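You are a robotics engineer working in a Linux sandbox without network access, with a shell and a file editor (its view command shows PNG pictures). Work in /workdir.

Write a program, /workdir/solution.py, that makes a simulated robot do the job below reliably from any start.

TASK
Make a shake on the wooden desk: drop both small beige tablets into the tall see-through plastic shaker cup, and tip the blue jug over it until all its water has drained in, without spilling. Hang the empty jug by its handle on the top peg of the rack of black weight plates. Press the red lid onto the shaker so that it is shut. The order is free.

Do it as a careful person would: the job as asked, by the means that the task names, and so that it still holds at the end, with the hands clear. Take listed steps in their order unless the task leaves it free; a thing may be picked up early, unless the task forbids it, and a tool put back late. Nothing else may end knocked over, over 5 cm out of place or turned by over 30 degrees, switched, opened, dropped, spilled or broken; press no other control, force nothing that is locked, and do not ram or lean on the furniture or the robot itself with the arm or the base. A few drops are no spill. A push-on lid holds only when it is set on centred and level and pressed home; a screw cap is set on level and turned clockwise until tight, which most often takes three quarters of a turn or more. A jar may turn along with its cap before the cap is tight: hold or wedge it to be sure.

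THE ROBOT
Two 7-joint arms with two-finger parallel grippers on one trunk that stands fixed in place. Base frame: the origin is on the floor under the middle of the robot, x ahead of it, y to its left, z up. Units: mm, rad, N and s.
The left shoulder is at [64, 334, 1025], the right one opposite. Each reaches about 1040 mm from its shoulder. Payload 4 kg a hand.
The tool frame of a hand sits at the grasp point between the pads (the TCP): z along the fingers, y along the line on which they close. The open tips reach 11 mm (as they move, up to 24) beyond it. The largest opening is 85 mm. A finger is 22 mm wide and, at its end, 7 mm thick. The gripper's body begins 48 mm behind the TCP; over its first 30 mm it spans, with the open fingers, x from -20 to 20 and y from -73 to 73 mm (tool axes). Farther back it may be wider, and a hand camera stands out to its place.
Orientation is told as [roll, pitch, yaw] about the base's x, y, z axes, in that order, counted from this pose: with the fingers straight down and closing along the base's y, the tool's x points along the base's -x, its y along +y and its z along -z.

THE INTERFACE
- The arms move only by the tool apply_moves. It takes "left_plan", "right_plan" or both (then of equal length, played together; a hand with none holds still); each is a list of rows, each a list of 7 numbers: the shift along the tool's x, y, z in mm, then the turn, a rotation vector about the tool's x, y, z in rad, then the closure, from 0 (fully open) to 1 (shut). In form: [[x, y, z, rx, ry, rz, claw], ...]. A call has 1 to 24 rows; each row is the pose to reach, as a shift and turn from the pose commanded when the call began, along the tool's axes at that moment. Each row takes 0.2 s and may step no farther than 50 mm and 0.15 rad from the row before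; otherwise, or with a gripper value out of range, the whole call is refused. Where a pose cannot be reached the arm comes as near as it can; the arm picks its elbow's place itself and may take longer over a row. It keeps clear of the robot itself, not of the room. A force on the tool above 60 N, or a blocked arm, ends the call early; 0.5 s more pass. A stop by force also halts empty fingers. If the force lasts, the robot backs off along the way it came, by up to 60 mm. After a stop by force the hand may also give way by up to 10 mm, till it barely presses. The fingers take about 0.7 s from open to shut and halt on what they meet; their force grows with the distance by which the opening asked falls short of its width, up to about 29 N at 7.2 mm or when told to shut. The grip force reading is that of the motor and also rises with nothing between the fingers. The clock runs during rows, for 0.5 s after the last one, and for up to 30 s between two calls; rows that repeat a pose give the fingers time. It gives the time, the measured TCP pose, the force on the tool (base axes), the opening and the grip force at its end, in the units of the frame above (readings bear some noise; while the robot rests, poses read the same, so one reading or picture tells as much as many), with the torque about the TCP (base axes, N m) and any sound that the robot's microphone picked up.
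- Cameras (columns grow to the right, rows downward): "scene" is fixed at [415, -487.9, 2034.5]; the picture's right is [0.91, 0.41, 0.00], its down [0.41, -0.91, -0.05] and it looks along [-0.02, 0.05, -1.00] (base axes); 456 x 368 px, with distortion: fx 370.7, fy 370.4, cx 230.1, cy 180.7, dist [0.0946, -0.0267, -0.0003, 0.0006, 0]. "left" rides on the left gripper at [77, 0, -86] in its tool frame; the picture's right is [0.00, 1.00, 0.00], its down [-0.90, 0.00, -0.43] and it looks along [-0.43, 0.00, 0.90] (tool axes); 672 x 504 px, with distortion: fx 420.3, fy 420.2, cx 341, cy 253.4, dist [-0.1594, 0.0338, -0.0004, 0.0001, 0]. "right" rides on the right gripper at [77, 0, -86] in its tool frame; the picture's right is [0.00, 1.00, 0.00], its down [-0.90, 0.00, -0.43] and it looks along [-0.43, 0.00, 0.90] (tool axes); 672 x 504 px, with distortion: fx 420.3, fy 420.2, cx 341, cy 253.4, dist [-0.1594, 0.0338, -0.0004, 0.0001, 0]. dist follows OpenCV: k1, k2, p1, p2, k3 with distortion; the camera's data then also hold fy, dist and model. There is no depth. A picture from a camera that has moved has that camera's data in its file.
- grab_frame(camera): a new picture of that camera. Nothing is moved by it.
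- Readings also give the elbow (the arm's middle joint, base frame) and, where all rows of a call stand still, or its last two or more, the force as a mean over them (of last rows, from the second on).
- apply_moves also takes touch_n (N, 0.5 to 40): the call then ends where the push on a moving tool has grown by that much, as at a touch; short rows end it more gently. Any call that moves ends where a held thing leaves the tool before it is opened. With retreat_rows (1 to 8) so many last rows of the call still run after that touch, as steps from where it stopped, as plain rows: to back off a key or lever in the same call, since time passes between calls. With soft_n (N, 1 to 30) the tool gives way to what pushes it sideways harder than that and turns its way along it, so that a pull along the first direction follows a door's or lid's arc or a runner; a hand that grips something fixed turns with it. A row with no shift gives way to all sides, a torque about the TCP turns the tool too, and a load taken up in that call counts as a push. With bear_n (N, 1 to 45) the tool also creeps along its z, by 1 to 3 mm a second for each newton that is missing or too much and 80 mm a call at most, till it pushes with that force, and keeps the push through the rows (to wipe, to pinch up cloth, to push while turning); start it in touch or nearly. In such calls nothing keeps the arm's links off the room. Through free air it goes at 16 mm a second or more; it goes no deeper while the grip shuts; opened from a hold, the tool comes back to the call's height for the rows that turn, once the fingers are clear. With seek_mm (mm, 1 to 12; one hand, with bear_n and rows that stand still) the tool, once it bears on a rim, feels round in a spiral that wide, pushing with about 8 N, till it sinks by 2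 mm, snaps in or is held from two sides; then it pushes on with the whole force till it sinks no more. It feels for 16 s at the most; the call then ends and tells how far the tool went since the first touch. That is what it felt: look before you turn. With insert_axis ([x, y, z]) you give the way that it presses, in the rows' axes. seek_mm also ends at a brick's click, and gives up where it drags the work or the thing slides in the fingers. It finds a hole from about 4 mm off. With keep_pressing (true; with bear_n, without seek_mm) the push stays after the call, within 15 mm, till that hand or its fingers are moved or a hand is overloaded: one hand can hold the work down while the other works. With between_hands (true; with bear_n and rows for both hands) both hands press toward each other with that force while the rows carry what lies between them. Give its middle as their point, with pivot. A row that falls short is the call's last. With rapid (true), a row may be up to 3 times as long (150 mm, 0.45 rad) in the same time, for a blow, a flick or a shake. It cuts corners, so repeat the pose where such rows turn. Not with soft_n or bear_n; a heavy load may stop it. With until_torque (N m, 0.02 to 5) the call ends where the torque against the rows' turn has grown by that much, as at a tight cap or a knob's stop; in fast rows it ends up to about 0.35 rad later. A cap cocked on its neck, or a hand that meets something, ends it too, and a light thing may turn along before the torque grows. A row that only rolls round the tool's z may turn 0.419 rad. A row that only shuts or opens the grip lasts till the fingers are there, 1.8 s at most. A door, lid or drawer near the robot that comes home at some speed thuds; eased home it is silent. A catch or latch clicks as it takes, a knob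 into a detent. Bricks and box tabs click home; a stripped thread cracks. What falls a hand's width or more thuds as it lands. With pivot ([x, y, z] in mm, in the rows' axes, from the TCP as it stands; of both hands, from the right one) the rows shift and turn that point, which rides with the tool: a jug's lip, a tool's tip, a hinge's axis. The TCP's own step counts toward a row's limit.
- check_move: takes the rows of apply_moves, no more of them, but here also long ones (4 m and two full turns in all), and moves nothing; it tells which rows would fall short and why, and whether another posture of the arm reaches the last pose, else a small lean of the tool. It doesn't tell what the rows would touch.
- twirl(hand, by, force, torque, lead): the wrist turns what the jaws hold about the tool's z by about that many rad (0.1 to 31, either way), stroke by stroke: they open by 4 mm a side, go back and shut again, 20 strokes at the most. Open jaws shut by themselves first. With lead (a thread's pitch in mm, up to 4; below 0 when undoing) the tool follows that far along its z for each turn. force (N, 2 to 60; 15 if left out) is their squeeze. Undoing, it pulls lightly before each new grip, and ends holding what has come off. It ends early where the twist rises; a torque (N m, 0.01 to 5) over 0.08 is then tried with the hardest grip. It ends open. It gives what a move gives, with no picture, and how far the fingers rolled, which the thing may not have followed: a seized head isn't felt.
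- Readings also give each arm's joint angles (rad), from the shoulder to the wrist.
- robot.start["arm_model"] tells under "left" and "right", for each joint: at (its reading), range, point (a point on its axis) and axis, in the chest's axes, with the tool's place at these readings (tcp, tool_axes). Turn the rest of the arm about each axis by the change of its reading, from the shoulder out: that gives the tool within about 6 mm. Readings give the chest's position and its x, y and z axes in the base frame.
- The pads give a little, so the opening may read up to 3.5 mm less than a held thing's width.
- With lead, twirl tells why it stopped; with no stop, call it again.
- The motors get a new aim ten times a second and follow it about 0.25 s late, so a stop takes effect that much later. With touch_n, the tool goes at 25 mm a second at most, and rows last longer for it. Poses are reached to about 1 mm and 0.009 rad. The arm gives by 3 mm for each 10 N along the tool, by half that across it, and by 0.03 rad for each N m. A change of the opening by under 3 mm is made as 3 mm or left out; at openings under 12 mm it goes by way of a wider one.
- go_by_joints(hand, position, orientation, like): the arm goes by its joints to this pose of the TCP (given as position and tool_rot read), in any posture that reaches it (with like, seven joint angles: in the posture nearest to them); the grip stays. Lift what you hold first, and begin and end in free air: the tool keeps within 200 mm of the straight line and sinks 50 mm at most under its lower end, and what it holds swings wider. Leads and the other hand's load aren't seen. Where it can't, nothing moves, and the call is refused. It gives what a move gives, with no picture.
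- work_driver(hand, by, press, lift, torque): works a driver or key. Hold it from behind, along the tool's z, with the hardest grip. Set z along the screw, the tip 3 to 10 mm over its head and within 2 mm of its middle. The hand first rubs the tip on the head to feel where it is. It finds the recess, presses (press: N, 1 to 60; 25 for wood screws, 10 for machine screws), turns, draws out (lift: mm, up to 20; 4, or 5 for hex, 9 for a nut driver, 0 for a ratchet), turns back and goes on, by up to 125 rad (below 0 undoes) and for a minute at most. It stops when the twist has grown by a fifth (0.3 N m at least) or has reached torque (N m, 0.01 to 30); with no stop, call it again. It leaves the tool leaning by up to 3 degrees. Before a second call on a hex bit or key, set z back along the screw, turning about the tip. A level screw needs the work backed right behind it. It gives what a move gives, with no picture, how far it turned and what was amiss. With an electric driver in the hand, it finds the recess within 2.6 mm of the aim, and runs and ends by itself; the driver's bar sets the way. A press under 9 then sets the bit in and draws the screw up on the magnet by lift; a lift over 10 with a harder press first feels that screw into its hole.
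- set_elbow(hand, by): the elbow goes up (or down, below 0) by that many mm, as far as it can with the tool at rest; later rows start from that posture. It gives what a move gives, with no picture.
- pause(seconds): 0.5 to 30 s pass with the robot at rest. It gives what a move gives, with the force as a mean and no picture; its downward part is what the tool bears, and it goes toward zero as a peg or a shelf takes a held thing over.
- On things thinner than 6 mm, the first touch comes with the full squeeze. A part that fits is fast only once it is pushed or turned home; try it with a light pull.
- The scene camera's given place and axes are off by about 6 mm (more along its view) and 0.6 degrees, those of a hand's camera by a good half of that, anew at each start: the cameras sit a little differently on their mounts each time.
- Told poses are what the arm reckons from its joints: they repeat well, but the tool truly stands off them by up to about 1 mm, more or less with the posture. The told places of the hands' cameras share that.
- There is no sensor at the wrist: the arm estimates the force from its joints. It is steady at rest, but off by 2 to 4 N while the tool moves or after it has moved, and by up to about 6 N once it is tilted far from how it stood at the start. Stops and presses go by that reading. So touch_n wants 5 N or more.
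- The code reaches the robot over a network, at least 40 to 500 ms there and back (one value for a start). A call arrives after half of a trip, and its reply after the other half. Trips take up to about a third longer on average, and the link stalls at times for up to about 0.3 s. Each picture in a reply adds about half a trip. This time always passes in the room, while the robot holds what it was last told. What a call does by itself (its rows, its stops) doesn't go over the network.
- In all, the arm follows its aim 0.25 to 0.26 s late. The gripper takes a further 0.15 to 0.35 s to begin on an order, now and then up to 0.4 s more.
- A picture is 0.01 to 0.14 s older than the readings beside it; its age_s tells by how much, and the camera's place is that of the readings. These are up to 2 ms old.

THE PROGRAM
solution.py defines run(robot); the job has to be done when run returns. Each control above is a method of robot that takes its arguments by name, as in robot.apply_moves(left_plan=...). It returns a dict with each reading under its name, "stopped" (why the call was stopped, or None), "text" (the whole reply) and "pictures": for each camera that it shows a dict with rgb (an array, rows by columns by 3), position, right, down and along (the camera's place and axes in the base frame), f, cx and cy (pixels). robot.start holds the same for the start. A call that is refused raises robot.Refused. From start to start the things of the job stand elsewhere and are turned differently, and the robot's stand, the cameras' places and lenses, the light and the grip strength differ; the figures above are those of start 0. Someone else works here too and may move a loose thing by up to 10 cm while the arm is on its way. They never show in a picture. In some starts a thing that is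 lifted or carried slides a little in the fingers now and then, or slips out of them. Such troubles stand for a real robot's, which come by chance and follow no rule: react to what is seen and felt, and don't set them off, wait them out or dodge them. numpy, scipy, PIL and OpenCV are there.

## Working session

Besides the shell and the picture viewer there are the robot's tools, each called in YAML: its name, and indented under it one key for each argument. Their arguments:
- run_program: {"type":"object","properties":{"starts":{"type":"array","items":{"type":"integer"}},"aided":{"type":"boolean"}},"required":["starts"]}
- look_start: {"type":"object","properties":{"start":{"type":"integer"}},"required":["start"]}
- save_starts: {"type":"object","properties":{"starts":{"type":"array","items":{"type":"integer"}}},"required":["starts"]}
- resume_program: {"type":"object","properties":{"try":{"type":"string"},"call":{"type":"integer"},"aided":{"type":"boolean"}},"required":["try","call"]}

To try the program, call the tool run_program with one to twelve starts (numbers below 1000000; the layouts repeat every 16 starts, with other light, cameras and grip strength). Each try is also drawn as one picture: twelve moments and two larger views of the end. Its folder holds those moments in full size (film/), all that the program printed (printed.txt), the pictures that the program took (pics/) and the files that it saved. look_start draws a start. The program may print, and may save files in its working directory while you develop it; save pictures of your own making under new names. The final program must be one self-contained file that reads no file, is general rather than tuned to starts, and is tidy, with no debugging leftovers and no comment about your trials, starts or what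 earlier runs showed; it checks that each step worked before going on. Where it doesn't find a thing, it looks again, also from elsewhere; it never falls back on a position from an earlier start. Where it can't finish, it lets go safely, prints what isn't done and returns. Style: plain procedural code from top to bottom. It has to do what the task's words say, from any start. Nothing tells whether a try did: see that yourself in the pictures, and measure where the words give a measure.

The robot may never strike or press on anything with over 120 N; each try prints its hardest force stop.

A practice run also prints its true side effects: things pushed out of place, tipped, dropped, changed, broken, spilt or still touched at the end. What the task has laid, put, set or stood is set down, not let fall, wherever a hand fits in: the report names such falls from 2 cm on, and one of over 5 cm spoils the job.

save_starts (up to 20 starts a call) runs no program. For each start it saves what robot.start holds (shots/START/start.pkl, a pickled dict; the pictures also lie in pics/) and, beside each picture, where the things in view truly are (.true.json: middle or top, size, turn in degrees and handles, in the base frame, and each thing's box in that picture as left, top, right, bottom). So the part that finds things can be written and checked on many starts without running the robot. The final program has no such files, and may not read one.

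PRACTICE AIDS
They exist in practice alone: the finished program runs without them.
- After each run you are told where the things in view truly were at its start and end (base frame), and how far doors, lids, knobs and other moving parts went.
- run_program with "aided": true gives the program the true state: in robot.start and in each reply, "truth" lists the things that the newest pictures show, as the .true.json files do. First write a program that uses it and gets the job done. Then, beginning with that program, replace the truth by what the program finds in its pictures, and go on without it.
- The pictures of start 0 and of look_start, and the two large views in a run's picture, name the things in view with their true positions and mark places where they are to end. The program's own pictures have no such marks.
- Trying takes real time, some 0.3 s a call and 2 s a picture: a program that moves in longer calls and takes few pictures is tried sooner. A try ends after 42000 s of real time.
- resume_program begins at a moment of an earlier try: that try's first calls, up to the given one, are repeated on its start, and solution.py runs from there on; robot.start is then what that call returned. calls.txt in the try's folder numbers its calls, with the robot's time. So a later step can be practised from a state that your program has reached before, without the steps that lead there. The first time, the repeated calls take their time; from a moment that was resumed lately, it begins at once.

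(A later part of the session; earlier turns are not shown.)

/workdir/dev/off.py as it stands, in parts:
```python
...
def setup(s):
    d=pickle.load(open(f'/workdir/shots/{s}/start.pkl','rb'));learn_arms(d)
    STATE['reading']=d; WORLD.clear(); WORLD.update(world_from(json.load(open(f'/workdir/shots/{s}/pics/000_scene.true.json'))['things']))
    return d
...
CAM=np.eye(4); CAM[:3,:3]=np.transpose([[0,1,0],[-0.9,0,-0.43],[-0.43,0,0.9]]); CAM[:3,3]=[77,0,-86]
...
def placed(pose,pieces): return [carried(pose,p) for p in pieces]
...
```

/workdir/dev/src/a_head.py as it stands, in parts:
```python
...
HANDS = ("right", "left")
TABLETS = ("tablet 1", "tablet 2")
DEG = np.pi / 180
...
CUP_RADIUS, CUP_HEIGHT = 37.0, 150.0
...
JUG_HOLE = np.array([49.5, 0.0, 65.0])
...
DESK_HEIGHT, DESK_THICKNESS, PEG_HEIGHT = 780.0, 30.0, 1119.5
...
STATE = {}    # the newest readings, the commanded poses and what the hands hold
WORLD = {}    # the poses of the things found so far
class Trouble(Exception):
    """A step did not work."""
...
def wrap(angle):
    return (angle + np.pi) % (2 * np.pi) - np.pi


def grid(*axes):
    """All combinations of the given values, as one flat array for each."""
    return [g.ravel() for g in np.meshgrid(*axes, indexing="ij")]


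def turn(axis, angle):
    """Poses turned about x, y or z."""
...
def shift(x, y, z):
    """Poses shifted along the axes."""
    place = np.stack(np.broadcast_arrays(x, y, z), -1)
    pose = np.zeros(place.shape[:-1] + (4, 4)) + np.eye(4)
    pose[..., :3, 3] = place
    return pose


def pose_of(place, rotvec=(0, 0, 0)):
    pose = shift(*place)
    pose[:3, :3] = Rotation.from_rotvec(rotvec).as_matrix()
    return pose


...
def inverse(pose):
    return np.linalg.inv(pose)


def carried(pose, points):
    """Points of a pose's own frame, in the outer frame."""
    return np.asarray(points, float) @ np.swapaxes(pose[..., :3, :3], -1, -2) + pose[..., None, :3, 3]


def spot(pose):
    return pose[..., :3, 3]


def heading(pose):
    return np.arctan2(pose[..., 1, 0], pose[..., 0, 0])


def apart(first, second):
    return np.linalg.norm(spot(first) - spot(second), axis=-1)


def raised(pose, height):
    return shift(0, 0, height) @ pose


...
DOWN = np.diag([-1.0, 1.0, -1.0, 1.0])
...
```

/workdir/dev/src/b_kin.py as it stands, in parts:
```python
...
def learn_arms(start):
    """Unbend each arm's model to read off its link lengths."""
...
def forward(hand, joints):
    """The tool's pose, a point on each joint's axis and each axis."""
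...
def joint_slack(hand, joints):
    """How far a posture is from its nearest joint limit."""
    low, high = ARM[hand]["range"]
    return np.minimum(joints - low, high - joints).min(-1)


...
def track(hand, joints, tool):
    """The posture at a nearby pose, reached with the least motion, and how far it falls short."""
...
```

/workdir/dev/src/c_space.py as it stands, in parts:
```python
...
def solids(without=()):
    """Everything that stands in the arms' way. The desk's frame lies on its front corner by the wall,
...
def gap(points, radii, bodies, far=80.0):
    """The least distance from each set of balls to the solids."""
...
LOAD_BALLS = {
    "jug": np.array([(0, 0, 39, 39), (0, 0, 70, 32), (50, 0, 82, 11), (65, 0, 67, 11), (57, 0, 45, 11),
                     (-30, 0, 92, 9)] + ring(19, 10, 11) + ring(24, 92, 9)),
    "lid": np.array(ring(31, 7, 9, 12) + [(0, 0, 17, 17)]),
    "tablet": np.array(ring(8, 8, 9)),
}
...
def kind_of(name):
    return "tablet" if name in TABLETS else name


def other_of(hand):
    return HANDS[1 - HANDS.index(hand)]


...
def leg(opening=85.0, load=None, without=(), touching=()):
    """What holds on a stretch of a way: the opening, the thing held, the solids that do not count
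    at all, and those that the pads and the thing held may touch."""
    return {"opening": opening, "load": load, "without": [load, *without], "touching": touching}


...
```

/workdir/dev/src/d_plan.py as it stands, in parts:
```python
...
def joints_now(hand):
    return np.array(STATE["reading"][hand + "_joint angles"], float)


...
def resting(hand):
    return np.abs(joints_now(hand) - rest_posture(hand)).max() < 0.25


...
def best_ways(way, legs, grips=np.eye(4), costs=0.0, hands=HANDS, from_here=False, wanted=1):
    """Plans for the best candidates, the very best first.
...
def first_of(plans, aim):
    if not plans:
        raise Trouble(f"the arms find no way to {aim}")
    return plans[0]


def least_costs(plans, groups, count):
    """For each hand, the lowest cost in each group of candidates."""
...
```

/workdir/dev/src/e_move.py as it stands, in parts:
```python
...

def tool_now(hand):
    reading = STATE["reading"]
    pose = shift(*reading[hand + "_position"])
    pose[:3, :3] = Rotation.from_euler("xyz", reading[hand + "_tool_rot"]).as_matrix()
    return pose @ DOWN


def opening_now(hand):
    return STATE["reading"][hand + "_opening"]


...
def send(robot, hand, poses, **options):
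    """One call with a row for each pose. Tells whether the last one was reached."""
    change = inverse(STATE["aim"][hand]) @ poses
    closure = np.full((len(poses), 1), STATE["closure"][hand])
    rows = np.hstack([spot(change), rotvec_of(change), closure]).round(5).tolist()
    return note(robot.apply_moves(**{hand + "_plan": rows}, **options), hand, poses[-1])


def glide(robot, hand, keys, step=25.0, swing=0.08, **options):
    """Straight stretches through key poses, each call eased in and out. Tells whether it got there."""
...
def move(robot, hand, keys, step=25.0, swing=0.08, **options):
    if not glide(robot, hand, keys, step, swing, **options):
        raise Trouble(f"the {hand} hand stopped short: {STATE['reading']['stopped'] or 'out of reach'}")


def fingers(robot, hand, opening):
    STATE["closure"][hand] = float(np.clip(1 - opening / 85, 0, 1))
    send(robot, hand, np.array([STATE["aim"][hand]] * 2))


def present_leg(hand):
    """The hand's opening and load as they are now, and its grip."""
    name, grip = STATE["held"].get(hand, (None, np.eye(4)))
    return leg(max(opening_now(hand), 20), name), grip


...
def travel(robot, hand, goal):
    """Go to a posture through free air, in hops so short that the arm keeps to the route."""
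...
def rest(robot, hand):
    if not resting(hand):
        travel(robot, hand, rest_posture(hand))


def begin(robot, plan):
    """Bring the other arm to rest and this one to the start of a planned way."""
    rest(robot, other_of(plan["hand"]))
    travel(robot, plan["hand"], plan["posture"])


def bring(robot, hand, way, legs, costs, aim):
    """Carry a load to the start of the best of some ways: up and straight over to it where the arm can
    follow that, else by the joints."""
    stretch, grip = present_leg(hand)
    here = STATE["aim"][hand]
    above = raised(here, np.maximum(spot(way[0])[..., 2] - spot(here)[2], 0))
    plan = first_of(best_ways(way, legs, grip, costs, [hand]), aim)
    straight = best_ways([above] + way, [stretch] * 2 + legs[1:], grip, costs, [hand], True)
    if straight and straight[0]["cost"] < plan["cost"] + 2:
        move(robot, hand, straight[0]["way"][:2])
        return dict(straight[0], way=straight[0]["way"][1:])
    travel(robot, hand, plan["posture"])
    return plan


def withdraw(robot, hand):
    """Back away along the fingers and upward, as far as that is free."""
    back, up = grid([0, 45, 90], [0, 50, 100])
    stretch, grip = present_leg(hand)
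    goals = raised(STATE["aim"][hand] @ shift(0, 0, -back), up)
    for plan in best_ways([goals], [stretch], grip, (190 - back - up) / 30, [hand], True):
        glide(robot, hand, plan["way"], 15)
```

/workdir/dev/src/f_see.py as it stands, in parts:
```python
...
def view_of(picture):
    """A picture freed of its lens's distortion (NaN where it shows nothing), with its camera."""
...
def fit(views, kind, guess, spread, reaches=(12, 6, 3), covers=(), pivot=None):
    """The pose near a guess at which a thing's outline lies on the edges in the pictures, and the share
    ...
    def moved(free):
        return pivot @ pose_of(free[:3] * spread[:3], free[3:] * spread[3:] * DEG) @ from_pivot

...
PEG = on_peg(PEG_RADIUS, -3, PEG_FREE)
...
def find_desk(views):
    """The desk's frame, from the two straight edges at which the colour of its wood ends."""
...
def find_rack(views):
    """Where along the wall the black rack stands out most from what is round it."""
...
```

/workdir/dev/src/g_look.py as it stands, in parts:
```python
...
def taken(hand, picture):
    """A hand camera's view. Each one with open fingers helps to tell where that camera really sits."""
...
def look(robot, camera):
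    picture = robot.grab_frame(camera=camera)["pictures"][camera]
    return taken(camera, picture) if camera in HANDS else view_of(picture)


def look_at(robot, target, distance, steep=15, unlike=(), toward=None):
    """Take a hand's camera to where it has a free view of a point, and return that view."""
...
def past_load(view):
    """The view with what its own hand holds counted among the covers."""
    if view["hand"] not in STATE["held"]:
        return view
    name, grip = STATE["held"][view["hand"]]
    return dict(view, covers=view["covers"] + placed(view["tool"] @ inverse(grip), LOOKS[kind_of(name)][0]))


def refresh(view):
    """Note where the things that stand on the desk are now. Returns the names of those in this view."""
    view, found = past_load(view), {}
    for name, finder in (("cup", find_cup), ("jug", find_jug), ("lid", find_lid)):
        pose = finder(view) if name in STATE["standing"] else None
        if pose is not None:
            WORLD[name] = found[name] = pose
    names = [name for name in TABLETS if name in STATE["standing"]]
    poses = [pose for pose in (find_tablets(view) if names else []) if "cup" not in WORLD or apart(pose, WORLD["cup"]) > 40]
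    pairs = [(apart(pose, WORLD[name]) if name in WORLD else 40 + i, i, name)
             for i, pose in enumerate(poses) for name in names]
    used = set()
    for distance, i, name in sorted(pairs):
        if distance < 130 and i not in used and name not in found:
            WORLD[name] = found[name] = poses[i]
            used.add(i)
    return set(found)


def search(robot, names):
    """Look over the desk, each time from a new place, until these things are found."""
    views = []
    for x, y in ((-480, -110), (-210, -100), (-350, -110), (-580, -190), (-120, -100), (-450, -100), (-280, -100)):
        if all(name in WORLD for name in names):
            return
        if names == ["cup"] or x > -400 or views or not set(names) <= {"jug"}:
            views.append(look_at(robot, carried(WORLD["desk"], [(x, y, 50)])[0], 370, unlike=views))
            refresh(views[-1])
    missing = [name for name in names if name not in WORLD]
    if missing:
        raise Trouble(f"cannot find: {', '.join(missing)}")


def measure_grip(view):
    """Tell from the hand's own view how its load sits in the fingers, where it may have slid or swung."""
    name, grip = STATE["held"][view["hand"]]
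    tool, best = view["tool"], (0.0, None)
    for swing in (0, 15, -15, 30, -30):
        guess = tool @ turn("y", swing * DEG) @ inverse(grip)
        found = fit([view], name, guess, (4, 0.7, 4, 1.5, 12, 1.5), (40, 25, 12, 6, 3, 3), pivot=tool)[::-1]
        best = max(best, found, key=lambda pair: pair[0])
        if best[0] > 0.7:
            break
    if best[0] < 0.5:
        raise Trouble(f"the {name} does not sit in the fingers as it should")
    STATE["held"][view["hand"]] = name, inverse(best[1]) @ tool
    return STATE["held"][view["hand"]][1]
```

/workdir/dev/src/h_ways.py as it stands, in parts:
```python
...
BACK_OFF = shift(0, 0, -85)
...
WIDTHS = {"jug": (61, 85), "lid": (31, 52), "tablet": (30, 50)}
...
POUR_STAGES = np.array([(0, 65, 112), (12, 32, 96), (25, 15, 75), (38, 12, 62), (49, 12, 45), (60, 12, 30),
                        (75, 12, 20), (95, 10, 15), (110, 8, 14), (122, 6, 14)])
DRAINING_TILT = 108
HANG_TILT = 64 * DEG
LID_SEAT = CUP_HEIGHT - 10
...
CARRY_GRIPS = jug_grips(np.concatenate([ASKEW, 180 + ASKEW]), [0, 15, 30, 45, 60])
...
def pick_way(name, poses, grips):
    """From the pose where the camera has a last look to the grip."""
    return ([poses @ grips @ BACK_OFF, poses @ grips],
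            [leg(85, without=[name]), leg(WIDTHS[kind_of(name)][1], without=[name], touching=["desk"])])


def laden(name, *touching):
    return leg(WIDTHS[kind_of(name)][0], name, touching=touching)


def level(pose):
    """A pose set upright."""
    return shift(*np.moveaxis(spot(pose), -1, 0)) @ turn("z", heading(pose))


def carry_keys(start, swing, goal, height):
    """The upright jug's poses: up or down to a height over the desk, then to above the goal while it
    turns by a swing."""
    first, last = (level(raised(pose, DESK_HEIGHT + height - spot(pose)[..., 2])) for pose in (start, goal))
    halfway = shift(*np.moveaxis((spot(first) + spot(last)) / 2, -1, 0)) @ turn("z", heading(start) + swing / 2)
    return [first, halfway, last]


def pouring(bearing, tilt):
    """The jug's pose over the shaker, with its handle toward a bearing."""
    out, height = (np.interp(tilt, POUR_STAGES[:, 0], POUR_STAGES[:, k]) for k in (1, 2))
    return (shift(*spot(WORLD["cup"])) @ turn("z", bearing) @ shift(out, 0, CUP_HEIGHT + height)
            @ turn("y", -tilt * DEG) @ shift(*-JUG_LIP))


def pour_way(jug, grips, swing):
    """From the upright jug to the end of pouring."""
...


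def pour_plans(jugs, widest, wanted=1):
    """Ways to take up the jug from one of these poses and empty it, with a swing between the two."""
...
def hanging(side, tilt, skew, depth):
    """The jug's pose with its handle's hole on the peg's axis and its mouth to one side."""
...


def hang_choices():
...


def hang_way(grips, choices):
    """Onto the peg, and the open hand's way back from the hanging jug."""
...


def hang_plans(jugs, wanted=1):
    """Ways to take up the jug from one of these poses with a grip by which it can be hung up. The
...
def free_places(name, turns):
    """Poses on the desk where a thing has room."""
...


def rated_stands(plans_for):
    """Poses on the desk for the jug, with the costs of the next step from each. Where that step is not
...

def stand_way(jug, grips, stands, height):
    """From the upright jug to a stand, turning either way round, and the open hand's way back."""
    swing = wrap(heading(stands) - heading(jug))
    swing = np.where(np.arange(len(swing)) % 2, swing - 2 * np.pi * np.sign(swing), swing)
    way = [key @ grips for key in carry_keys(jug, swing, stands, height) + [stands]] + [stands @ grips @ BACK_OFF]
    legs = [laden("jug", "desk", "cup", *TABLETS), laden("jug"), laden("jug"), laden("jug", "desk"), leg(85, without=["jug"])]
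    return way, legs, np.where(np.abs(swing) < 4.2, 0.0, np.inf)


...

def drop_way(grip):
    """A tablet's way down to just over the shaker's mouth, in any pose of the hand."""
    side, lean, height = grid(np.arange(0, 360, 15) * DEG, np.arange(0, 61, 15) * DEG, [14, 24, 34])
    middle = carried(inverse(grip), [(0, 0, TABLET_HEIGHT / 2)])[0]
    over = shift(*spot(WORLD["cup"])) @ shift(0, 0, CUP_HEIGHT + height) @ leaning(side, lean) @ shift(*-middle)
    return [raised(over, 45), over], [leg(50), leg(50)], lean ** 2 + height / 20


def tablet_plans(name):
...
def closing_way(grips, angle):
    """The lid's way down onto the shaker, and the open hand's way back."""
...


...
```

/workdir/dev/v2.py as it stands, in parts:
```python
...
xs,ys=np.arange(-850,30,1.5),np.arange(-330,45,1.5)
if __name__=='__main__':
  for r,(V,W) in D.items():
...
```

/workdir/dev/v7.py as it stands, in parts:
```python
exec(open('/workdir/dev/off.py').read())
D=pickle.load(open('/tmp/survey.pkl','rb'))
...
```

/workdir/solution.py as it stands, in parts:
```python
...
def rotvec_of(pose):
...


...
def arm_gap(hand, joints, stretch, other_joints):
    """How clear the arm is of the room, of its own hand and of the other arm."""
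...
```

```bash
cd /workdir; python3 - <<'E'
def sub(f,a,b):
    s=open(f).read(); assert a in s,(f,a); open(f,'w').write(s.replace(a,b,1))
f='dev/src/g_look.py'
s=open(f).read()
i,j=s.index('def search'),s.index('def measure_grip')
s=s[:i]+'''def search(robot, names, views=()):
    """Look over the desk, each time from a new place, until these things are found."""
    views = list(views)
    for x, y in ((-480, -110), (-220, -100), (-350, -110), (-580, -190), (-120, -100), (-450, -100), (-280, -100)):
        if any(name not in WORLD for name in names):
            views.append(look_at(robot, carried(WORLD["desk"], [(x, y, 50)])[0], 370, unlike=views))
            refresh(views[-1])
    missing = [name for name in names if name not in WORLD]
    if missing:
        raise Trouble(f"cannot find: {', '.join(missing)}")


'''+s[j:]
open(f,'w').write(s)
f='dev/src/h_ways.py'
s=open(f).read()
i,j=s.index('def stand_way'),s.index('def drop_way')
s=s[:i]+'''def standing_way(name, grips, places):
    """Down onto the desk, and the open hand's way back."""
    down = places @ grips
    return ([raised(down, 35), down, down @ BACK_OFF],
            [laden(name), laden(name, "desk"), leg(WIDTHS[kind_of(name)][1], without=[name], touching=["desk"])])


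def shift_plans(stands, stand_costs):
    """Ways to take up the jug and carry it, upright, to a better stand."""
    jug, (grips, costs) = WORLD["jug"], CARRY_GRIPS
    picks = least_costs(best_ways(*pick_way("jug", jug, grips), grips, costs, wanted=20), range(len(grips)), len(grips))
    for most in (40, 200, len(stands)):
        g, height, s, extra = grid(np.flatnonzero(np.isfinite(np.minimum(*picks.values()))), [35, CUP_HEIGHT + 25],
                                   np.argsort(stand_costs)[:most], [-1, 0, 1])
        swing = wrap(heading(stands[s]) - heading(jug)) + 2 * np.pi * extra
        g, height, s, swing = (values[np.abs(swing) <= WIDEST_SWING] for values in (g, height, s, swing))
        (pick, pick_legs), (down, down_legs) = pick_way("jug", jug, grips[g]), standing_way("jug", grips[g], stands[s])
        way = pick + [key @ grips[g] for key in carry_keys(jug, swing, stands[s], height)] + down
        legs = pick_legs + [laden("jug", "desk", "cup", *TABLETS), laden("jug"), laden("jug")] + down_legs
        plans = best_ways(way, legs, grips[g], {hand: 0.5 * picks[hand][g] + stand_costs[s] + height / 100 for hand in HANDS})
        if plans:
            break
    return plans


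'''+s[j:]
s=s.replace('DRAINING_TILT = 108','DRAINING_TILT = 108\nWIDEST_SWING = 240 * DEG')
open(f,'w').write(s)
f='dev/src/e_move.py'
s=open(f).read()
i,j=s.index('def begin'),s.index('def withdraw')
s=s[:i]+'''def begin(robot, plan):
    """Bring the other arm to rest and this one, with open fingers, to the start of a planned way."""
    rest(robot, other_of(plan["hand"]))
    travel(robot, plan["hand"], plan["posture"])
    if opening_now(plan["hand"]) < 84:
        fingers(robot, plan["hand"], 85)


def bring(robot, hand, way, legs, costs, aim):
    """Carry a load to the start of the best of some ways: up and straight over to it where the arm can
    follow that, else by the joints. A jug with water in it only ever goes straight."""
    stretch, grip = present_leg(hand)
    here = STATE["aim"][hand]
    above = raised(here, np.maximum(spot(way[0])[..., 2] - spot(here)[2], 0))
    straight = best_ways([above] + way, [stretch] * 2 + legs[1:], grip, costs, [hand], True)
    full = stretch["load"] == "jug" and "pour" not in STATE["done"]
    free = [] if full else best_ways(way, legs, grip, costs, [hand])
    if free and not (straight and straight[0]["cost"] < free[0]["cost"] + 2.5):
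        travel(robot, hand, free[0]["posture"])
        return free[0]
    plan = first_of(straight, aim)
    move(robot, hand, plan["way"][:2], *(GENTLY if full else ()))
    return dict(plan, way=plan["way"][1:])


'''+s[j:]
s=s.replace('''def tool_now(hand):''','''GENTLY = 15.0, 0.07    # the shift and the turn of a row while water is carried


def tool_now(hand):''',1)
open(f,'w').write(s)
E
cat > dev/src/i_steps.py <<'E'
# ---------------------------------------------------------------- taking up and setting down

def between_fingers(hand, name):
    return abs(opening_now(hand) - WIDTHS[kind_of(name)][0]) < 7


def close_on(robot, hand, name, grip):
    """From the last look to the grip. Where that fails, the hand comes back open."""
    opening, target = WIDTHS[kind_of(name)][1], WORLD[name] @ grip
    STATE["closure"][hand] = 1 - opening / 85
    move(robot, hand, [target @ BACK_OFF], 10)
    if glide(robot, hand, [target], 8, touch_n=8) and in_place(look(robot, hand), name):
        fingers(robot, hand, 0)
        if between_fingers(hand, name):
            STATE["held"][hand] = name, grip
            STATE["standing"].remove(name)
            return True
        fingers(robot, hand, opening)
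    move(robot, hand, [STATE["aim"][hand] @ BACK_OFF], 10)
    return False


def in_place(view, name):
    return True


def take(robot, name, plans_for):
    """Go to a thing, look at it from close by and grip it. Where it is not as it was, plan anew."""
    for _ in range(5):
        search(robot, [name, "cup"])
        plan, planned = first_of(plans_for(), f"take the {name}"), WORLD[name]
        hand = plan["hand"]
        begin(robot, plan)
        if name not in refresh(look(robot, hand)):
            withdraw(robot, hand)
            del WORLD[name]
        elif apart(planned, WORLD[name]) < 12 and abs(wrap(heading(planned) - heading(WORLD[name]))) < 0.15:
            if close_on(robot, hand, name, plan["grip"]):
                return plan
            refresh(look(robot, hand))
        else:
            withdraw(robot, hand)
    raise Trouble(f"the {name} could not be gripped")


def let_go(robot, hand):
    name, grip = STATE["held"].pop(hand)
    WORLD[name] = tool_now(hand) @ inverse(grip)
    fingers(robot, hand, WIDTHS[kind_of(name)][1])
    return name


def set_down(robot, hand, place):
    """Lower the load from just over a place until the desk bears it, and leave it there."""
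    name, grip = STATE["held"][hand]
    if name not in TABLETS:
        grip = measure_grip(look(robot, hand))
    move(robot, hand, [raised(place, 25) @ grip], 10, 0.05)
    if glide(robot, hand, [raised(place, 6) @ grip], 4, touch_n=7):
        glide(robot, hand, [raised(place, -8) @ grip], 1.2, touch_n=6)
    if spot(tool_now(hand) @ inverse(grip))[2] > DESK_HEIGHT + 9:
        raise Trouble(f"something lies where the {name} was to stand")
    STATE["standing"].add(let_go(robot, hand))
    move(robot, hand, [STATE["aim"][hand] @ BACK_OFF], 10)
    WORLD[name] = place
    refresh(look(robot, hand))


def put_down(robot, hand, places, costs):
    name, grip = STATE["held"][hand]
    plan = bring(robot, hand, *standing_way(name, grip, places), costs, f"set the {name} down")
    set_down(robot, hand, places[plan["index"]])


def carry_jug(robot, plan, count):
    """Lift the jug that was just gripped, see how it hangs, and follow so many keys of the plan."""
    hand, keys = plan["hand"], plan["way"][2:] @ inverse(plan["grip"])
    move(robot, hand, [raised(STATE["aim"][hand], 20)], 6)
    grip = measure_grip(look(robot, hand))
    move(robot, hand, keys[:count] @ grip, *GENTLY)
    return keys


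def take_jug(robot, plans_for, stand_plans):
    """Take up the jug for its next step. Where it stands badly for that, it is first stood otherwise."""
    for _ in range(4):
        search(robot, ["jug", "cup"])
        if plans_for():
            break
        stands, costs = rated_stands(stand_plans)
        plan = take(robot, "jug", lambda: shift_plans(stands, costs))
        set_down(robot, plan["hand"], carry_jug(robot, plan, 4)[4])
    return take(robot, "jug", plans_for)


def sight_cup(robot, hand):
    """See the shaker past the load, if need be from farther back. Tells how far it was moved."""
    planned = WORLD["cup"]
    if "cup" in refresh(look(robot, hand)):
        return apart(planned, WORLD["cup"])
    withdraw(robot, hand)
    if "cup" in refresh(look(robot, hand)):
        return np.inf
    del WORLD["cup"]
    raise Trouble("the shaker is not where it was")


def over_cup(robot, hand, way_for, aim):
    """Bring the load over the shaker, as that stands now. Returns the rest of the way."""
    for _ in range(4):
        planned = WORLD["cup"]
        plan = bring(robot, hand, *way_for(), aim)
        if sight_cup(robot, hand) < 12:
            return dict(plan, way=shift(*(spot(WORLD["cup"]) - spot(planned))) @ plan["way"])
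    raise Trouble("the shaker does not stay in place")


# ---------------------------------------------------------------- the steps of the job

def drop_tablet(robot, name):
    plan = take(robot, name, lambda: tablet_plans(name))
    hand = plan["hand"]
    move(robot, hand, [STATE["aim"][hand] @ BACK_OFF], 15)
    above, over = over_cup(robot, hand, lambda: drop_way(plan["grip"]), "the shaker")["way"]
    move(robot, hand, [above, over], 10, touch_n=8)
    if not between_fingers(hand, name):
        raise Trouble("a tablet slipped out on the way")
    del WORLD[let_go(robot, hand)]
    move(robot, hand, [above], 15)
    look(robot, hand)


def tilt_of(hand):
    return np.arccos((tool_now(hand) @ inverse(STATE["held"][hand][1]))[2, 2]) / DEG


def tip(robot, hand, bearing):
    """Tip the jug stage by stage, each time minding how it now sits in the fingers, and right it again.
    Returns the tilt at which it was left to drain."""
    try:
        for stage in POUR_STAGES[1:, 0]:
            view, planned = look(robot, hand), WORLD["cup"]
            grip = measure_grip(view)
            if stage < 40 and "cup" in refresh(view) and apart(planned, WORLD["cup"]) > 10:
                raise Trouble("the shaker was moved")
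            less = np.array([0, 4, 8, 12])
            for plan in best_ways([pouring(bearing, stage - less) @ grip], [laden("jug", "cup")], grip, 3.0 * less, [hand], True):
                move(robot, hand, plan["way"], 10, 0.035)
        robot.pause(seconds=2.5)
        measure_grip(look(robot, hand))
        return tilt_of(hand)
    finally:
        if between_fingers(hand, "jug"):
            tilts = [tilt for tilt in POUR_STAGES[::-1, 0] if tilt < tilt_of(hand) - 3] or [0]
            glide(robot, hand, pouring(bearing, np.array(tilts)) @ STATE["held"][hand][1], *GENTLY)


def pour(robot):
    plan = take_jug(robot, lambda: pour_plans(WORLD["jug"][None], WIDEST_SWING), lambda stands: pour_plans(stands, 0.5, 60))
    hand = plan["hand"]
    bearing = heading(carry_jug(robot, plan, 3)[2])
    for _ in range(3):
        if sight_cup(robot, hand) < 12:
            break
        grip, swing = STATE["held"][hand][1], np.arange(-180, 181, 15) * DEG
        jug = STATE["aim"][hand] @ inverse(grip)
        way = first_of(best_ways(*pour_way(jug, grip, swing), grip, 0.0, [hand], True), "the shaker")["way"]
        move(robot, hand, way[:3], *GENTLY)
        bearing = heading(way[2] @ inverse(grip))
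    if tip(robot, hand, bearing) < DRAINING_TILT:
        raise Trouble("the jug could not be tipped far enough")
    look(robot, hand)
    STATE["done"].add("pour")
    put_down(robot, hand, *rated_stands(lambda stands: hang_plans(stands, 100)))


def refit_rack(view):
    covers = past_load(view)["covers"]
    pose, share = fit([view], "peg", WORLD["rack"], (3, 1.5, 1.5, 0, 0, 0), (12, 6, 3), covers)
    if share > 0.45:
        WORLD["rack"] = pose


def hang(robot):
    plan = take_jug(robot, lambda: hang_plans(WORLD["jug"][None]), lambda stands: hang_plans(stands, 100))
    hand = plan["hand"]
    carry_jug(robot, plan, 1)
    choices, costs = hang_choices()
    plan = bring(robot, hand, *hang_way(STATE["held"][hand][1], choices), costs, "the peg")
    *attitude, depth = choices[plan["index"]]
    for _ in range(3):
        view = look(robot, hand)
        grip = measure_grip(view)
        refit_rack(view)
        move(robot, hand, [hanging(*attitude, -22) @ grip], 8, 0.05)
        look(robot, hand)
        hung = hanging(*attitude, depth) @ grip
        if glide(robot, hand, [hung], 4, touch_n=7) and look(robot, hand) and not glide(robot, hand, [raised(hung, -16)], 0.8, touch_n=5):
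            break
        glide(robot, hand, [hanging(*attitude, -45) @ grip], 6)
    else:
        raise Trouble("the handle did not go onto the peg")
    look(robot, hand)
    let_go(robot, hand)
    move(robot, hand, [STATE["aim"][hand] @ BACK_OFF], 8)
    look(robot, hand)


def close_shaker(robot):
    plan = take(robot, "lid", lid_plans)
    hand = plan["hand"]
    move(robot, hand, [raised(STATE["aim"][hand], 80)], 15)
    grip, angles = measure_grip(look(robot, hand)), np.arange(0, 360, 15) * DEG
    plan = over_cup(robot, hand, lambda: (*closing_way(grip, angles), 0.0), "the shaker")
    for height in (30, 16):
        view = look(robot, hand)
        grip = measure_grip(view)
        refresh(view)
        seated = raised(WORLD["cup"], LID_SEAT) @ turn("z", angles[plan["index"]]) @ grip
        move(robot, hand, [raised(seated, height)], 8, 0.04)
    look(robot, hand)
    glide(robot, hand, [raised(seated, -10)], 1.0, touch_n=6)
    look(robot, hand)
    axis = STATE["aim"][hand][:3, :3].T @ [0, 0, -1]
    send(robot, hand, np.array([STATE["aim"][hand]] * 15), bear_n=40, insert_axis=axis.tolist())
    look(robot, hand)
    let_go(robot, hand)
    move(robot, hand, [raised(STATE["aim"][hand], 60)], 10)
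    look(robot, hand)


def recover(robot):
    """After a mishap: note what was lost, set down what is still held, and draw the hands back."""
    for hand in HANDS:
        if hand in STATE["held"] and not between_fingers(hand, STATE["held"][hand][0]):
            name = let_go(robot, hand)
            STATE["standing"].add(name)
            del WORLD[name]
        if not resting(hand):
            withdraw(robot, hand)
        if hand in STATE["held"]:
            name, grip = STATE["held"][hand]
            places = free_places(name, np.arange(0, 360, 30) * DEG)
            put_down(robot, hand, places, apart(places, STATE["aim"][hand]) / 200)


def survey(robot):
    """Find the desk, the rack and the things of the job."""
    views = [view_of(robot.start["pictures"]["scene"])] + [taken(hand, robot.start["pictures"][hand]) for hand in HANDS]
    WORLD["desk"] = find_desk(views)
    WORLD["rack"] = find_rack(views)
    view = look_at(robot, carried(WORLD["rack"], [(70, 0, 0)])[0], 260, 50, toward=heading(WORLD["rack"]) + np.pi)
    near = [look_at(robot, carried(WORLD["desk"], [(x, -100, 50)])[0], 370) for x in (-200, -480)]
    WORLD["desk"] = find_desk(near)
    guess = shift(*spot(WORLD["rack"])) @ turn("z", heading(WORLD["desk"]))
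    WORLD["rack"], share = fit([view], "plates", guess, (15, 15, 0, 0, 0, 0), (35, 15, 6, 3), placed(guess, PEG))
    for view in near:
        refresh(view)
    search(robot, STATE["standing"], near)


def prepare(robot):
    learn_arms(robot.start)
    WORLD.clear()
    STATE.clear()
    STATE.update(reading=robot.start, held={}, routes=0, done=set(), standing={"cup", "jug", "lid", *TABLETS})
    STATE["aim"] = {hand: tool_now(hand) for hand in HANDS}
    STATE["mount"] = {hand: inverse(tool_now(hand)) @ view_of(robot.start["pictures"][hand])["pose"] for hand in HANDS}
    STATE["closure"] = {hand: 0.0 for hand in HANDS}
    STATE["offset"] = {hand: np.zeros(3) for hand in HANDS}
    STATE["open views"] = {hand: [] for hand in HANDS}


def run(robot):
    prepare(robot)
    survey(robot)
    steps = [(name, drop_tablet, [name]) for name in TABLETS] + [("pour", pour, []), ("hang", hang, []), ("lid", close_shaker, [])]
    for name, step, arguments in steps:
        for _ in range(3):
            if name not in STATE["done"]:
                try:
                    step(robot, *arguments)
                    STATE["done"].add(name)
                except Trouble as trouble:
                    print(f"{name}: {trouble}")
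                    recover(robot)
    for hand in HANDS:
        rest(robot, hand)
E
cat > dev/mock.py <<'E'
"""Kinematic dry run with perfect vision: python3 dev/mock.py starts... [-p seed]"""
exec(open('/workdir/dev/off.py').read())
TRUE={}; LOG=[]
class Mock:
    class Refused(Exception): pass
    def __init__(s,d):
        s.start=d; s.r={k:v for k,v in d.items() if k!='pictures'}; s.t=0; s.mingap=99
    def put(s,h,q):
        T=forward(h,q)[0]; s.r=dict(s.r); s.r[h+'_joint angles']=q; s.r[h+'_position']=spot(T); s.r[h+'_tool_rot']=Rotation.from_matrix((T@DOWN)[:3,:3]).as_euler('xyz'); s.r['stopped']=None
    def go_by_joints(s,hand,position,orientation,like):
        s.t+=1.2+np.abs(np.array(like)-s.r[hand+'_joint angles']).max()*1.5; s.put(hand,np.array(like)); return s.r
    def pause(s,seconds): s.t+=seconds; return s.r
    def apply_moves(s,left_plan=None,right_plan=None,**o):
        h='left' if left_plan else 'right'; rows=np.array(left_plan or right_plan); assert len(rows)<=24
        st=np.diff(np.vstack([np.zeros(6),rows[:,:6]]),axis=0); assert np.linalg.norm(st[:,:3],axis=1).max()<50 and np.linalg.norm(st[:,3:],axis=1).max()<.15,st
        q=np.array(s.r[h+'_joint angles']); A=STATE['aim'][h]; s.t+=0.2*len(rows)+0.8; stop=None
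        for r in rows:
            T=A@pose_of(r[:3],r[3:6]); q2,sh=track(h,q,T)
            if sh>3 or joint_slack(h,q2)<0: stop='short'; break
            q=q2
            if h in STATE['held'] and 'touch_n' in o:
                n,g=STATE['held'][h]; P=T@inverse(g)
                if P[2,3]<779 or (n=='lid' and P[2,3]<780+LID_SEAT and apart(P,TRUE['cup'])<160) or (n=='jug' and apart(P,WORLD['rack'])<150 and carried(P,[JUG_HOLE])[0,2]<PEG_HEIGHT-6): stop='touch'; break
        s.put(h,q); s.r['stopped']=stop; op=85*(1-rows[-1,6])
        if op<5: op=WIDTHS[kind_of(min([n for n in TRUE if n not in('desk','rack','cup')],key=lambda n:apart(TRUE[n],T)) if h not in STATE['held'] else STATE['held'][h][0])][0]
        s.r[h+'_opening']=op
        if h in STATE['held']: TRUE[STATE['held'][h][0]]=T@inverse(STATE['held'][h][1])
        return s.r
def look(robot,h): robot.t+=.4; return dict(hand=h,tool=tool_now(h),pose=tool_now(h)@CAM)
def refresh(v):
    for n in STATE['standing']: WORLD[n]=level(raised(TRUE[n],780-TRUE[n][2,3]))
    return set(STATE['standing'])
def measure_grip(v): return STATE['held'][v['hand']][1]
def refit_rack(v): pass
def in_place(v,n): return True
def survey(robot):
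    WORLD['desk'],WORLD['rack']=TRUE['desk'],TRUE['rack']
    look_at(robot, carried(WORLD["rack"], [(70, 0, 0)])[0], 260, 50, toward=heading(WORLD["rack"]) + np.pi)
    [look_at(robot, carried(WORLD["desk"], [(x, -100, 50)])[0], 370) for x in (-200, -480)]
    refresh(None)
def desc(g):
    z=-g[:3,2]; return '%d/%d'%(round(np.arctan2(g[0,1],-g[1,1])/DEG+180)%360,round(np.arccos(min(z[2],1))/DEG))
def wrapf(n,after):
    f=globals()[n]
    def g(*a,**k):
        t=time.time(); r=f(*a,**k); LOG.append(after(a,r)+'(%.0fs)'%(time.time()-t)*(time.time()-t>8)); return r
    globals()[n]=g
wrapf('take',lambda a,r:f"{a[1][0]}{r['hand'][0].upper()}{desc(r['grip'])}:{r['cost']:.1f}")
wrapf('bring',lambda a,r:f">{a[-1].split()[-1]}:{r['cost']:.1f}")
wrapf('set_down',lambda a,r:'set%s'%spot(inverse(WORLD['desk'])@a[2])[:2].round().astype(int))
wrapf('tip',lambda a,r:'tip%.0f'%r)
def truth_of(s,seed=None):
    d=setup(s); W=dict(WORLD); a,b=W.pop('tablets'); W['tablet 1'],W['tablet 2']=a,b
    for n in ('cup','lid',*TABLETS): W[n]=shift(*spot(W[n]))@turn('z',heading(W['desk']))
    if seed:
        rng=np.random.default_rng(seed*100+s); WORLD.clear(); WORLD.update(W)
        for n in ('jug','cup','lid',*TABLETS):
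            for _ in range(50):
                P=shift(*rng.uniform(-70,70,2),0)@W[n]@turn('z',rng.uniform(-3.14,3.14)*(n=='jug'))
                B=LOAD_BALLS.get(kind_of(n),np.array([(0,0,37,37.)]))
                if gap(carried(P,B[:,:3]),B[:,3],solids([n,'desk']))>15 and (inverse(W['desk'])@P)[1,3]<-30 and (inverse(W['desk'])@P)[0,3]<-20: W[n]=WORLD[n]=P; break
    return d,W
if __name__=='__main__':
    a=sys.argv[1:]; seed=None
    if '-p' in a: seed=int(a[-1]); a=a[:-2]
    for s in map(int,a):
        d,W=truth_of(s,seed); TRUE.clear(); TRUE.update(W); LOG.clear(); R=Mock(d); t=time.time()
        try: run(R)
        except Trouble as e: LOG.append('FAIL '+str(e))
        print(s,len(STATE['done']),'sim %.0f cpu %.0f'%(R.t,time.time()-t),' '.join(LOG),flush=True)
E
export OMP_NUM_THREADS=1 OPENBLAS_NUM_THREADS=1; (timeout 550 python3 dev/mock.py 0 2 3 > /tmp/m0.txt 2>&1 &  timeout 550 python3 dev/mock.py 1 5 9 > /tmp/m1.txt 2>&1; wait); cat /tmp/m0.txt /tmp/m1.txt
```

```text
0 5 sim 256 cpu 9 tR225/0:2.6 >shaker:1.4 tR195/15:1.7 >shaker:2.6 jR0/30:1.4 tip122 >down:1.6 set[-320  -55] jR160/15:1.4 >peg:1.1 lR285/0:2.0 >shaker:0.2
2 5 sim 250 cpu 7 tR330/0:4.1 >shaker:1.4 tR75/15:1.8 >shaker:1.5 jR0/15:2.0 tip122 >down:1.6 set[-360  -55] jR160/15:1.3 >peg:2.6 lR240/0:2.1 >shaker:0.3
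3 5 sim 254 cpu 9 tR135/15:1.8 >shaker:1.7 tR60/30:3.1 >shaker:2.2 jR0/30:1.4 tip122 >down:1.6 set[-400  -90] jR160/15:1.4 >peg:0.6 lR240/0:2.0 >shaker:0.2
1 5 sim 245 cpu 10 tR150/0:3.0 >shaker:1.4 tR135/30:1.9 >shaker:1.4 jR340/15:3.9 tip122 >down:1.5 set[-320  -55] jR160/30:1.4 >peg:0.7 lR285/0:2.0 >shaker:0.4
tablet 1: the arms find no way to take the tablet 1
tablet 1: the arms find no way to take the tablet 1
tablet 1: the arms find no way to take the tablet 1
tablet 2: the arms find no way to take the tablet 2
tablet 2: the arms find no way to take the tablet 2
tablet 2: the arms find no way to take the tablet 2
5 3 sim 207 cpu 8 jR320/45:4.9 tip122 >down:2.7 set[-560 -125] jR160/30:2.0 >peg:1.3 lR150/12:2.6 >shaker:2.2
9 5 sim 250 cpu 19 tR60/45:2.5 >shaker:1.4 tR120/15:1.7 >shaker:3.7 jR340/30:2.0 tip122 >down:1.7 set[-280  -55] jR160/15:1.5 >peg:1.0 lR285/0:1.9 >shaker:0.2
```

```bash
cd /workdir; python3 - <<'E'
f='dev/src/i_steps.py'
s=open(f).read()
s=s[:s.index('def run(robot)')]+'''def attempt(robot, name, step, *arguments):
    """Try a step that is still to do, up to three times."""
    for _ in range(3):
        if name not in STATE["done"]:
            try:
                step(robot, *arguments)
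                STATE["done"].add(name)
            except Trouble as trouble:
                print(f"{name}: {trouble}")
                recover(robot)


def run(robot):
    prepare(robot)
    survey(robot)
    for name in TABLETS:
        if tablet_plans(name):
            attempt(robot, name, drop_tablet, name)
    attempt(robot, "pour", pour)
    if "pour" in STATE["done"]:
        attempt(robot, "hang", hang)
    for name in TABLETS:
        attempt(robot, name, drop_tablet, name)
    if STATE["done"] >= {"pour", *TABLETS}:
        attempt(robot, "lid", close_shaker)
    for hand in HANDS:
        rest(robot, hand)
'''
open(f,'w').write(s)
E
export OMP_NUM_THREADS=1 OPENBLAS_NUM_THREADS=1; (timeout 550 python3 dev/mock.py 4 5 6 7 8 > /tmp/m0.txt 2>&1 &  timeout 550 python3 dev/mock.py 10 11 12 13 14 15 > /tmp/m1.txt 2>&1; wait); cat /tmp/m0.txt /tmp/m1.txt
```

```text
4 5 sim 247 cpu 9 tR135/0:4.0 >shaker:2.9 tR150/60:4.1 >shaker:1.6 jR340/30:1.3 tip122 >down:22.8 set[-360  -55] jR140/15:2.0 >peg:0.6 lR285/0:1.9 >shaker:0.6
5 5 sim 247 cpu 9 jR320/45:4.9 tip122 >down:2.7 set[-560 -125] jR160/30:2.0 >peg:1.3 tR105/30:2.8 >shaker:3.4 tR120/45:2.4 >shaker:1.5 lR150/12:2.3 >shaker:2.2
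6 5 sim 314 cpu 7 tR210/30:5.4 >shaker:1.4 jR200/45:27.0 set[-360  -55] jR320/30:5.4 tip122 >down:25.6 set[-360 -125] jR40/30:3.5 set[-360  -55] jR140/30:1.9 >peg:0.4 tR135/60:5.3 >shaker:1.7 lR150/12:2.2 >shaker:0.4
7 5 sim 301 cpu 9 tL75/60:5.3 >shaker:3.7 tL135/45:3.2 >shaker:2.0 jR340/45:3.4 tip122 >down:23.4 set[-400  -55] jL20/45:10.6 set[-320  -55] jR140/30:4.5 >peg:2.1 lR300/0:2.0 >shaker:0.2
8 5 sim 270 cpu 15 tR45/0:4.4 >shaker:1.4 tR120/30:1.9 >shaker:1.4 jR0/15:2.3 tip122 >down:1.6 set[-320  -55] jR160/15:1.5 >peg:1.6 lR300/0:2.6 >shaker:0.1
10 5 sim 293 cpu 13 tR75/30:2.3 >shaker:1.4 tR120/15:1.7 >shaker:1.5 jR180/0:2.3 set[-320  -55] jR0/30:1.5 tip122 >down:1.6 set[-320  -55] jR160/15:1.4 >peg:0.8 lR240/0:2.0 >shaker:0.4
11 5 sim 286 cpu 9 tL75/30:2.8 >shaker:2.1 tL120/60:3.9 >shaker:3.4 jL200/60:4.3 set[-400  -55] jR340/30:2.7 tip122 >down:22.6 set[-400  -55] jR220/15:5.2 >peg:3.8 lR150/12:3.0 >shaker:0.4
12 5 sim 232 cpu 5 tL60/45:3.5 >shaker:2.0 tL135/60:3.9 >shaker:2.1 jR40/45:4.7 tip122 >down:2.7 set[-360  -90] jR140/45:2.6 >peg:0.4 lR150/12:2.6 >shaker:0.1
13 5 sim 286 cpu 10 tL75/30:2.8 >shaker:2.1 tL120/60:4.1 >shaker:4.6 jR220/30:6.0 set[-360  -55] jR340/30:1.9 tip122 >down:24.1 set[-360  -55] jR220/15:3.3 >peg:1.9 lR285/0:1.9 >shaker:0.2
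14 5 sim 241 cpu 7 tL90/60:6.6 >shaker:2.2 tL120/45:3.2 >shaker:2.0 jR40/45:4.5 tip122 >down:2.1 set[-360  -90] jR140/30:2.0 >peg:2.7 lR150/12:2.6 >shaker:1.0
15 5 sim 258 cpu 14 tR60/0:3.2 >shaker:1.8 tR75/0:1.6 >shaker:1.5 jR0/30:1.6 tip122 >down:1.6 set[-320  -55] jR160/15:1.4 >peg:1.0 lR315/0:3.3 >shaker:0.8
```

```bash
cd /workdir; cat > dev/hooks.py <<'E'


# ======== development hooks (not part of the program)
import pickle,time,re,traceback
np.set_printoptions(precision=1,suppress=True,linewidth=220)
DEBUG=True
SNAP={}
class Spy:
    def __init__(s,r): s.r=r; s.n=0; s.start=r.start; s.Refused=r.Refused; s.truth={}; s.t=0; s.see(r.start)
    def see(s,g):
        for i,t in enumerate(g.get('truth') or []):
            s.truth.setdefault(t['name'],[])
        if g.get('truth'):
            s.last=g['truth']
    def __getattr__(s,k):
        def f(**a):
            s.n+=1
            try: g=getattr(s.r,k)(**a)
            except s.Refused as e:
                print(f'#{s.n} {k} REFUSED {e}'); raise
            s.see(g); s.t=g.get('time_s',s.t)
            h=a.get('hand') or ('left' if 'left_plan' in a else 'right' if 'right_plan' in a else None)
            heard=' '.join(l.strip() for l in g['text'].split('\n') if 'heard' in l)
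            if k=='apply_moves' or g.get('stopped') or heard:
                h=h or 'right'; q=np.array(g[h+'_joint angles'])
                print(f"#{s.n} {s.t:.1f} {k[:5]} {h[0]} rows{len(a.get(h+'_plan',[]))} {'touch' if 'touch_n' in a else ''} desk{carried(inverse(WORLD['desk']),[g[h+'_position']])[0]} op{g[h+'_opening']} F{np.array(g[h+'_force'])} slack{joint_slack(h,q):.2f} gap{arm_gap(h,q,leg(),np.array(g[other_of(h)+'_joint angles'])):.0f}",g.get('stopped') or '',heard)
                if 'bear_n' in a: print(g['text'])
            return g
        return f
SPY=[None]
def truth_poses():
    W={'tablet':[]}
    for t in getattr(SPY[0],'__dict__',{}).get('last',[]):
        if t['name']=='shaker cup': W['cup']=t
        if t['name']=='milk jug': W['jug']=t
        if t['name']=='whey tablet': W['tablet'].append(t)
    return W
def hook(n,after=None,before=None):
    f=globals()[n]
    def g(*a,**k):
        b=before(*a,**k) if before else None
        r=f(*a,**k)
        if after: after(r,b,*a,**k)
        return r
    globals()[n]=g
def _look(v,b,robot,cam):
    SNAP[SPY[0].n]=dict(cam=cam,world=dict(WORLD),held=dict(STATE['held']),standing=set(STATE['standing']),done=set(STATE['done']),pose=v['pose'],tool=v.get('tool'),covers=v['covers'],offset=dict(STATE['offset']),opening=opening_now(cam) if cam in HANDS else 0,truth=truth_poses(),aim=dict(STATE['aim']),closure=dict(STATE['closure']),mount=STATE['mount'])
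    pickle.dump(SNAP,open('snap.pkl','wb'))
    T=truth_poses(); j=T.get('jug')
    print(f'#{SPY[0].n} look {cam}',STATE['offset'].get(cam),('jug',j['centre'],j['yaw'],j['tilt']) if j and 'jug' not in STATE['standing'] else '')
def _refresh(r,old,v):
    T=truth_poses(); o=[]
    for n in sorted(r):
        p=WORLD[n]; e=''
        if n=='cup' and n in T: e=spot(p)[:2]-T[n]['centre'][:2]
        if n=='jug' and n in T: e=np.append(carried(p,[(18.5,0,0)])[0,:2]-T[n]['centre'][:2],wrap(heading(p)-T[n]['yaw']*DEG)/DEG)
        if n in TABLETS and T['tablet']: e=min((spot(p)[:2]-t['centre'][:2] for t in T['tablet']),key=np.linalg.norm)
        o.append(f"{n} {spot(inverse(WORLD['desk'])@p)[:2]} err{e} moved{apart(p,old[n]) if n in old else -1:.1f}")
    print('    seen:',' | '.join(o))
def _grip(g,old,v):
    d=inverse(g)@old; print('    grip change (tool axes)',spot(d),rotvec_of(d)/DEG,'tilt %.1f'%tilt_of(v['hand']))
def _fit(r,b,views,kind,guess,*a,**k):
    if 'pivot' in k or kind in('peg','plates'): print('      fit',kind,'%.2f'%r[1],spot(inverse(guess)@r[0]))
def desc(g):
    z=-g[:3,2]; return '%d/%d'%(round(np.arctan2(g[0,1],-g[1,1])/DEG+180)%360,round(np.arccos(min(z[2],1))/DEG))
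hook('look',_look); hook('refresh',_refresh,lambda v:dict(WORLD)); hook('measure_grip',_grip,lambda v:STATE['held'][v['hand']][1]); hook('fit',_fit)
hook('begin',None,lambda robot,p:print('  begin',p['hand'],desc(p['grip']),'cost %.1f'%p['cost']))
hook('bring',lambda p,b,*a:print('  brought',a[-1],'cost %.1f'%p['cost'],p['index']))
for _n in ('survey','drop_tablet','pour','hang','close_shaker','recover','set_down','tip','take','withdraw'):
    hook(_n,None,lambda *a,_n=_n:print('=====' if _n in('survey','drop_tablet','pour','hang','close_shaker','recover') else '  --',_n,[x for x in a if isinstance(x,str)],'t=%.0f'%SPY[0].t))
_run=run
def run(robot):
    SPY[0]=Spy(robot); SNAP.clear(); t=time.process_time()
    try: _run(SPY[0])
    except Exception: traceback.print_exc(); print(traceback.format_exc())
    print('END',sorted(STATE['done']),'t=%.0f'%SPY[0].t,'calls',SPY[0].n,'pics',len(SNAP),'cpu %.0f'%(time.process_time()-t))
E
cat dev/src/*.py dev/hooks.py > solution.py; python3 -c "import solution"
```

```text
(no output)
```

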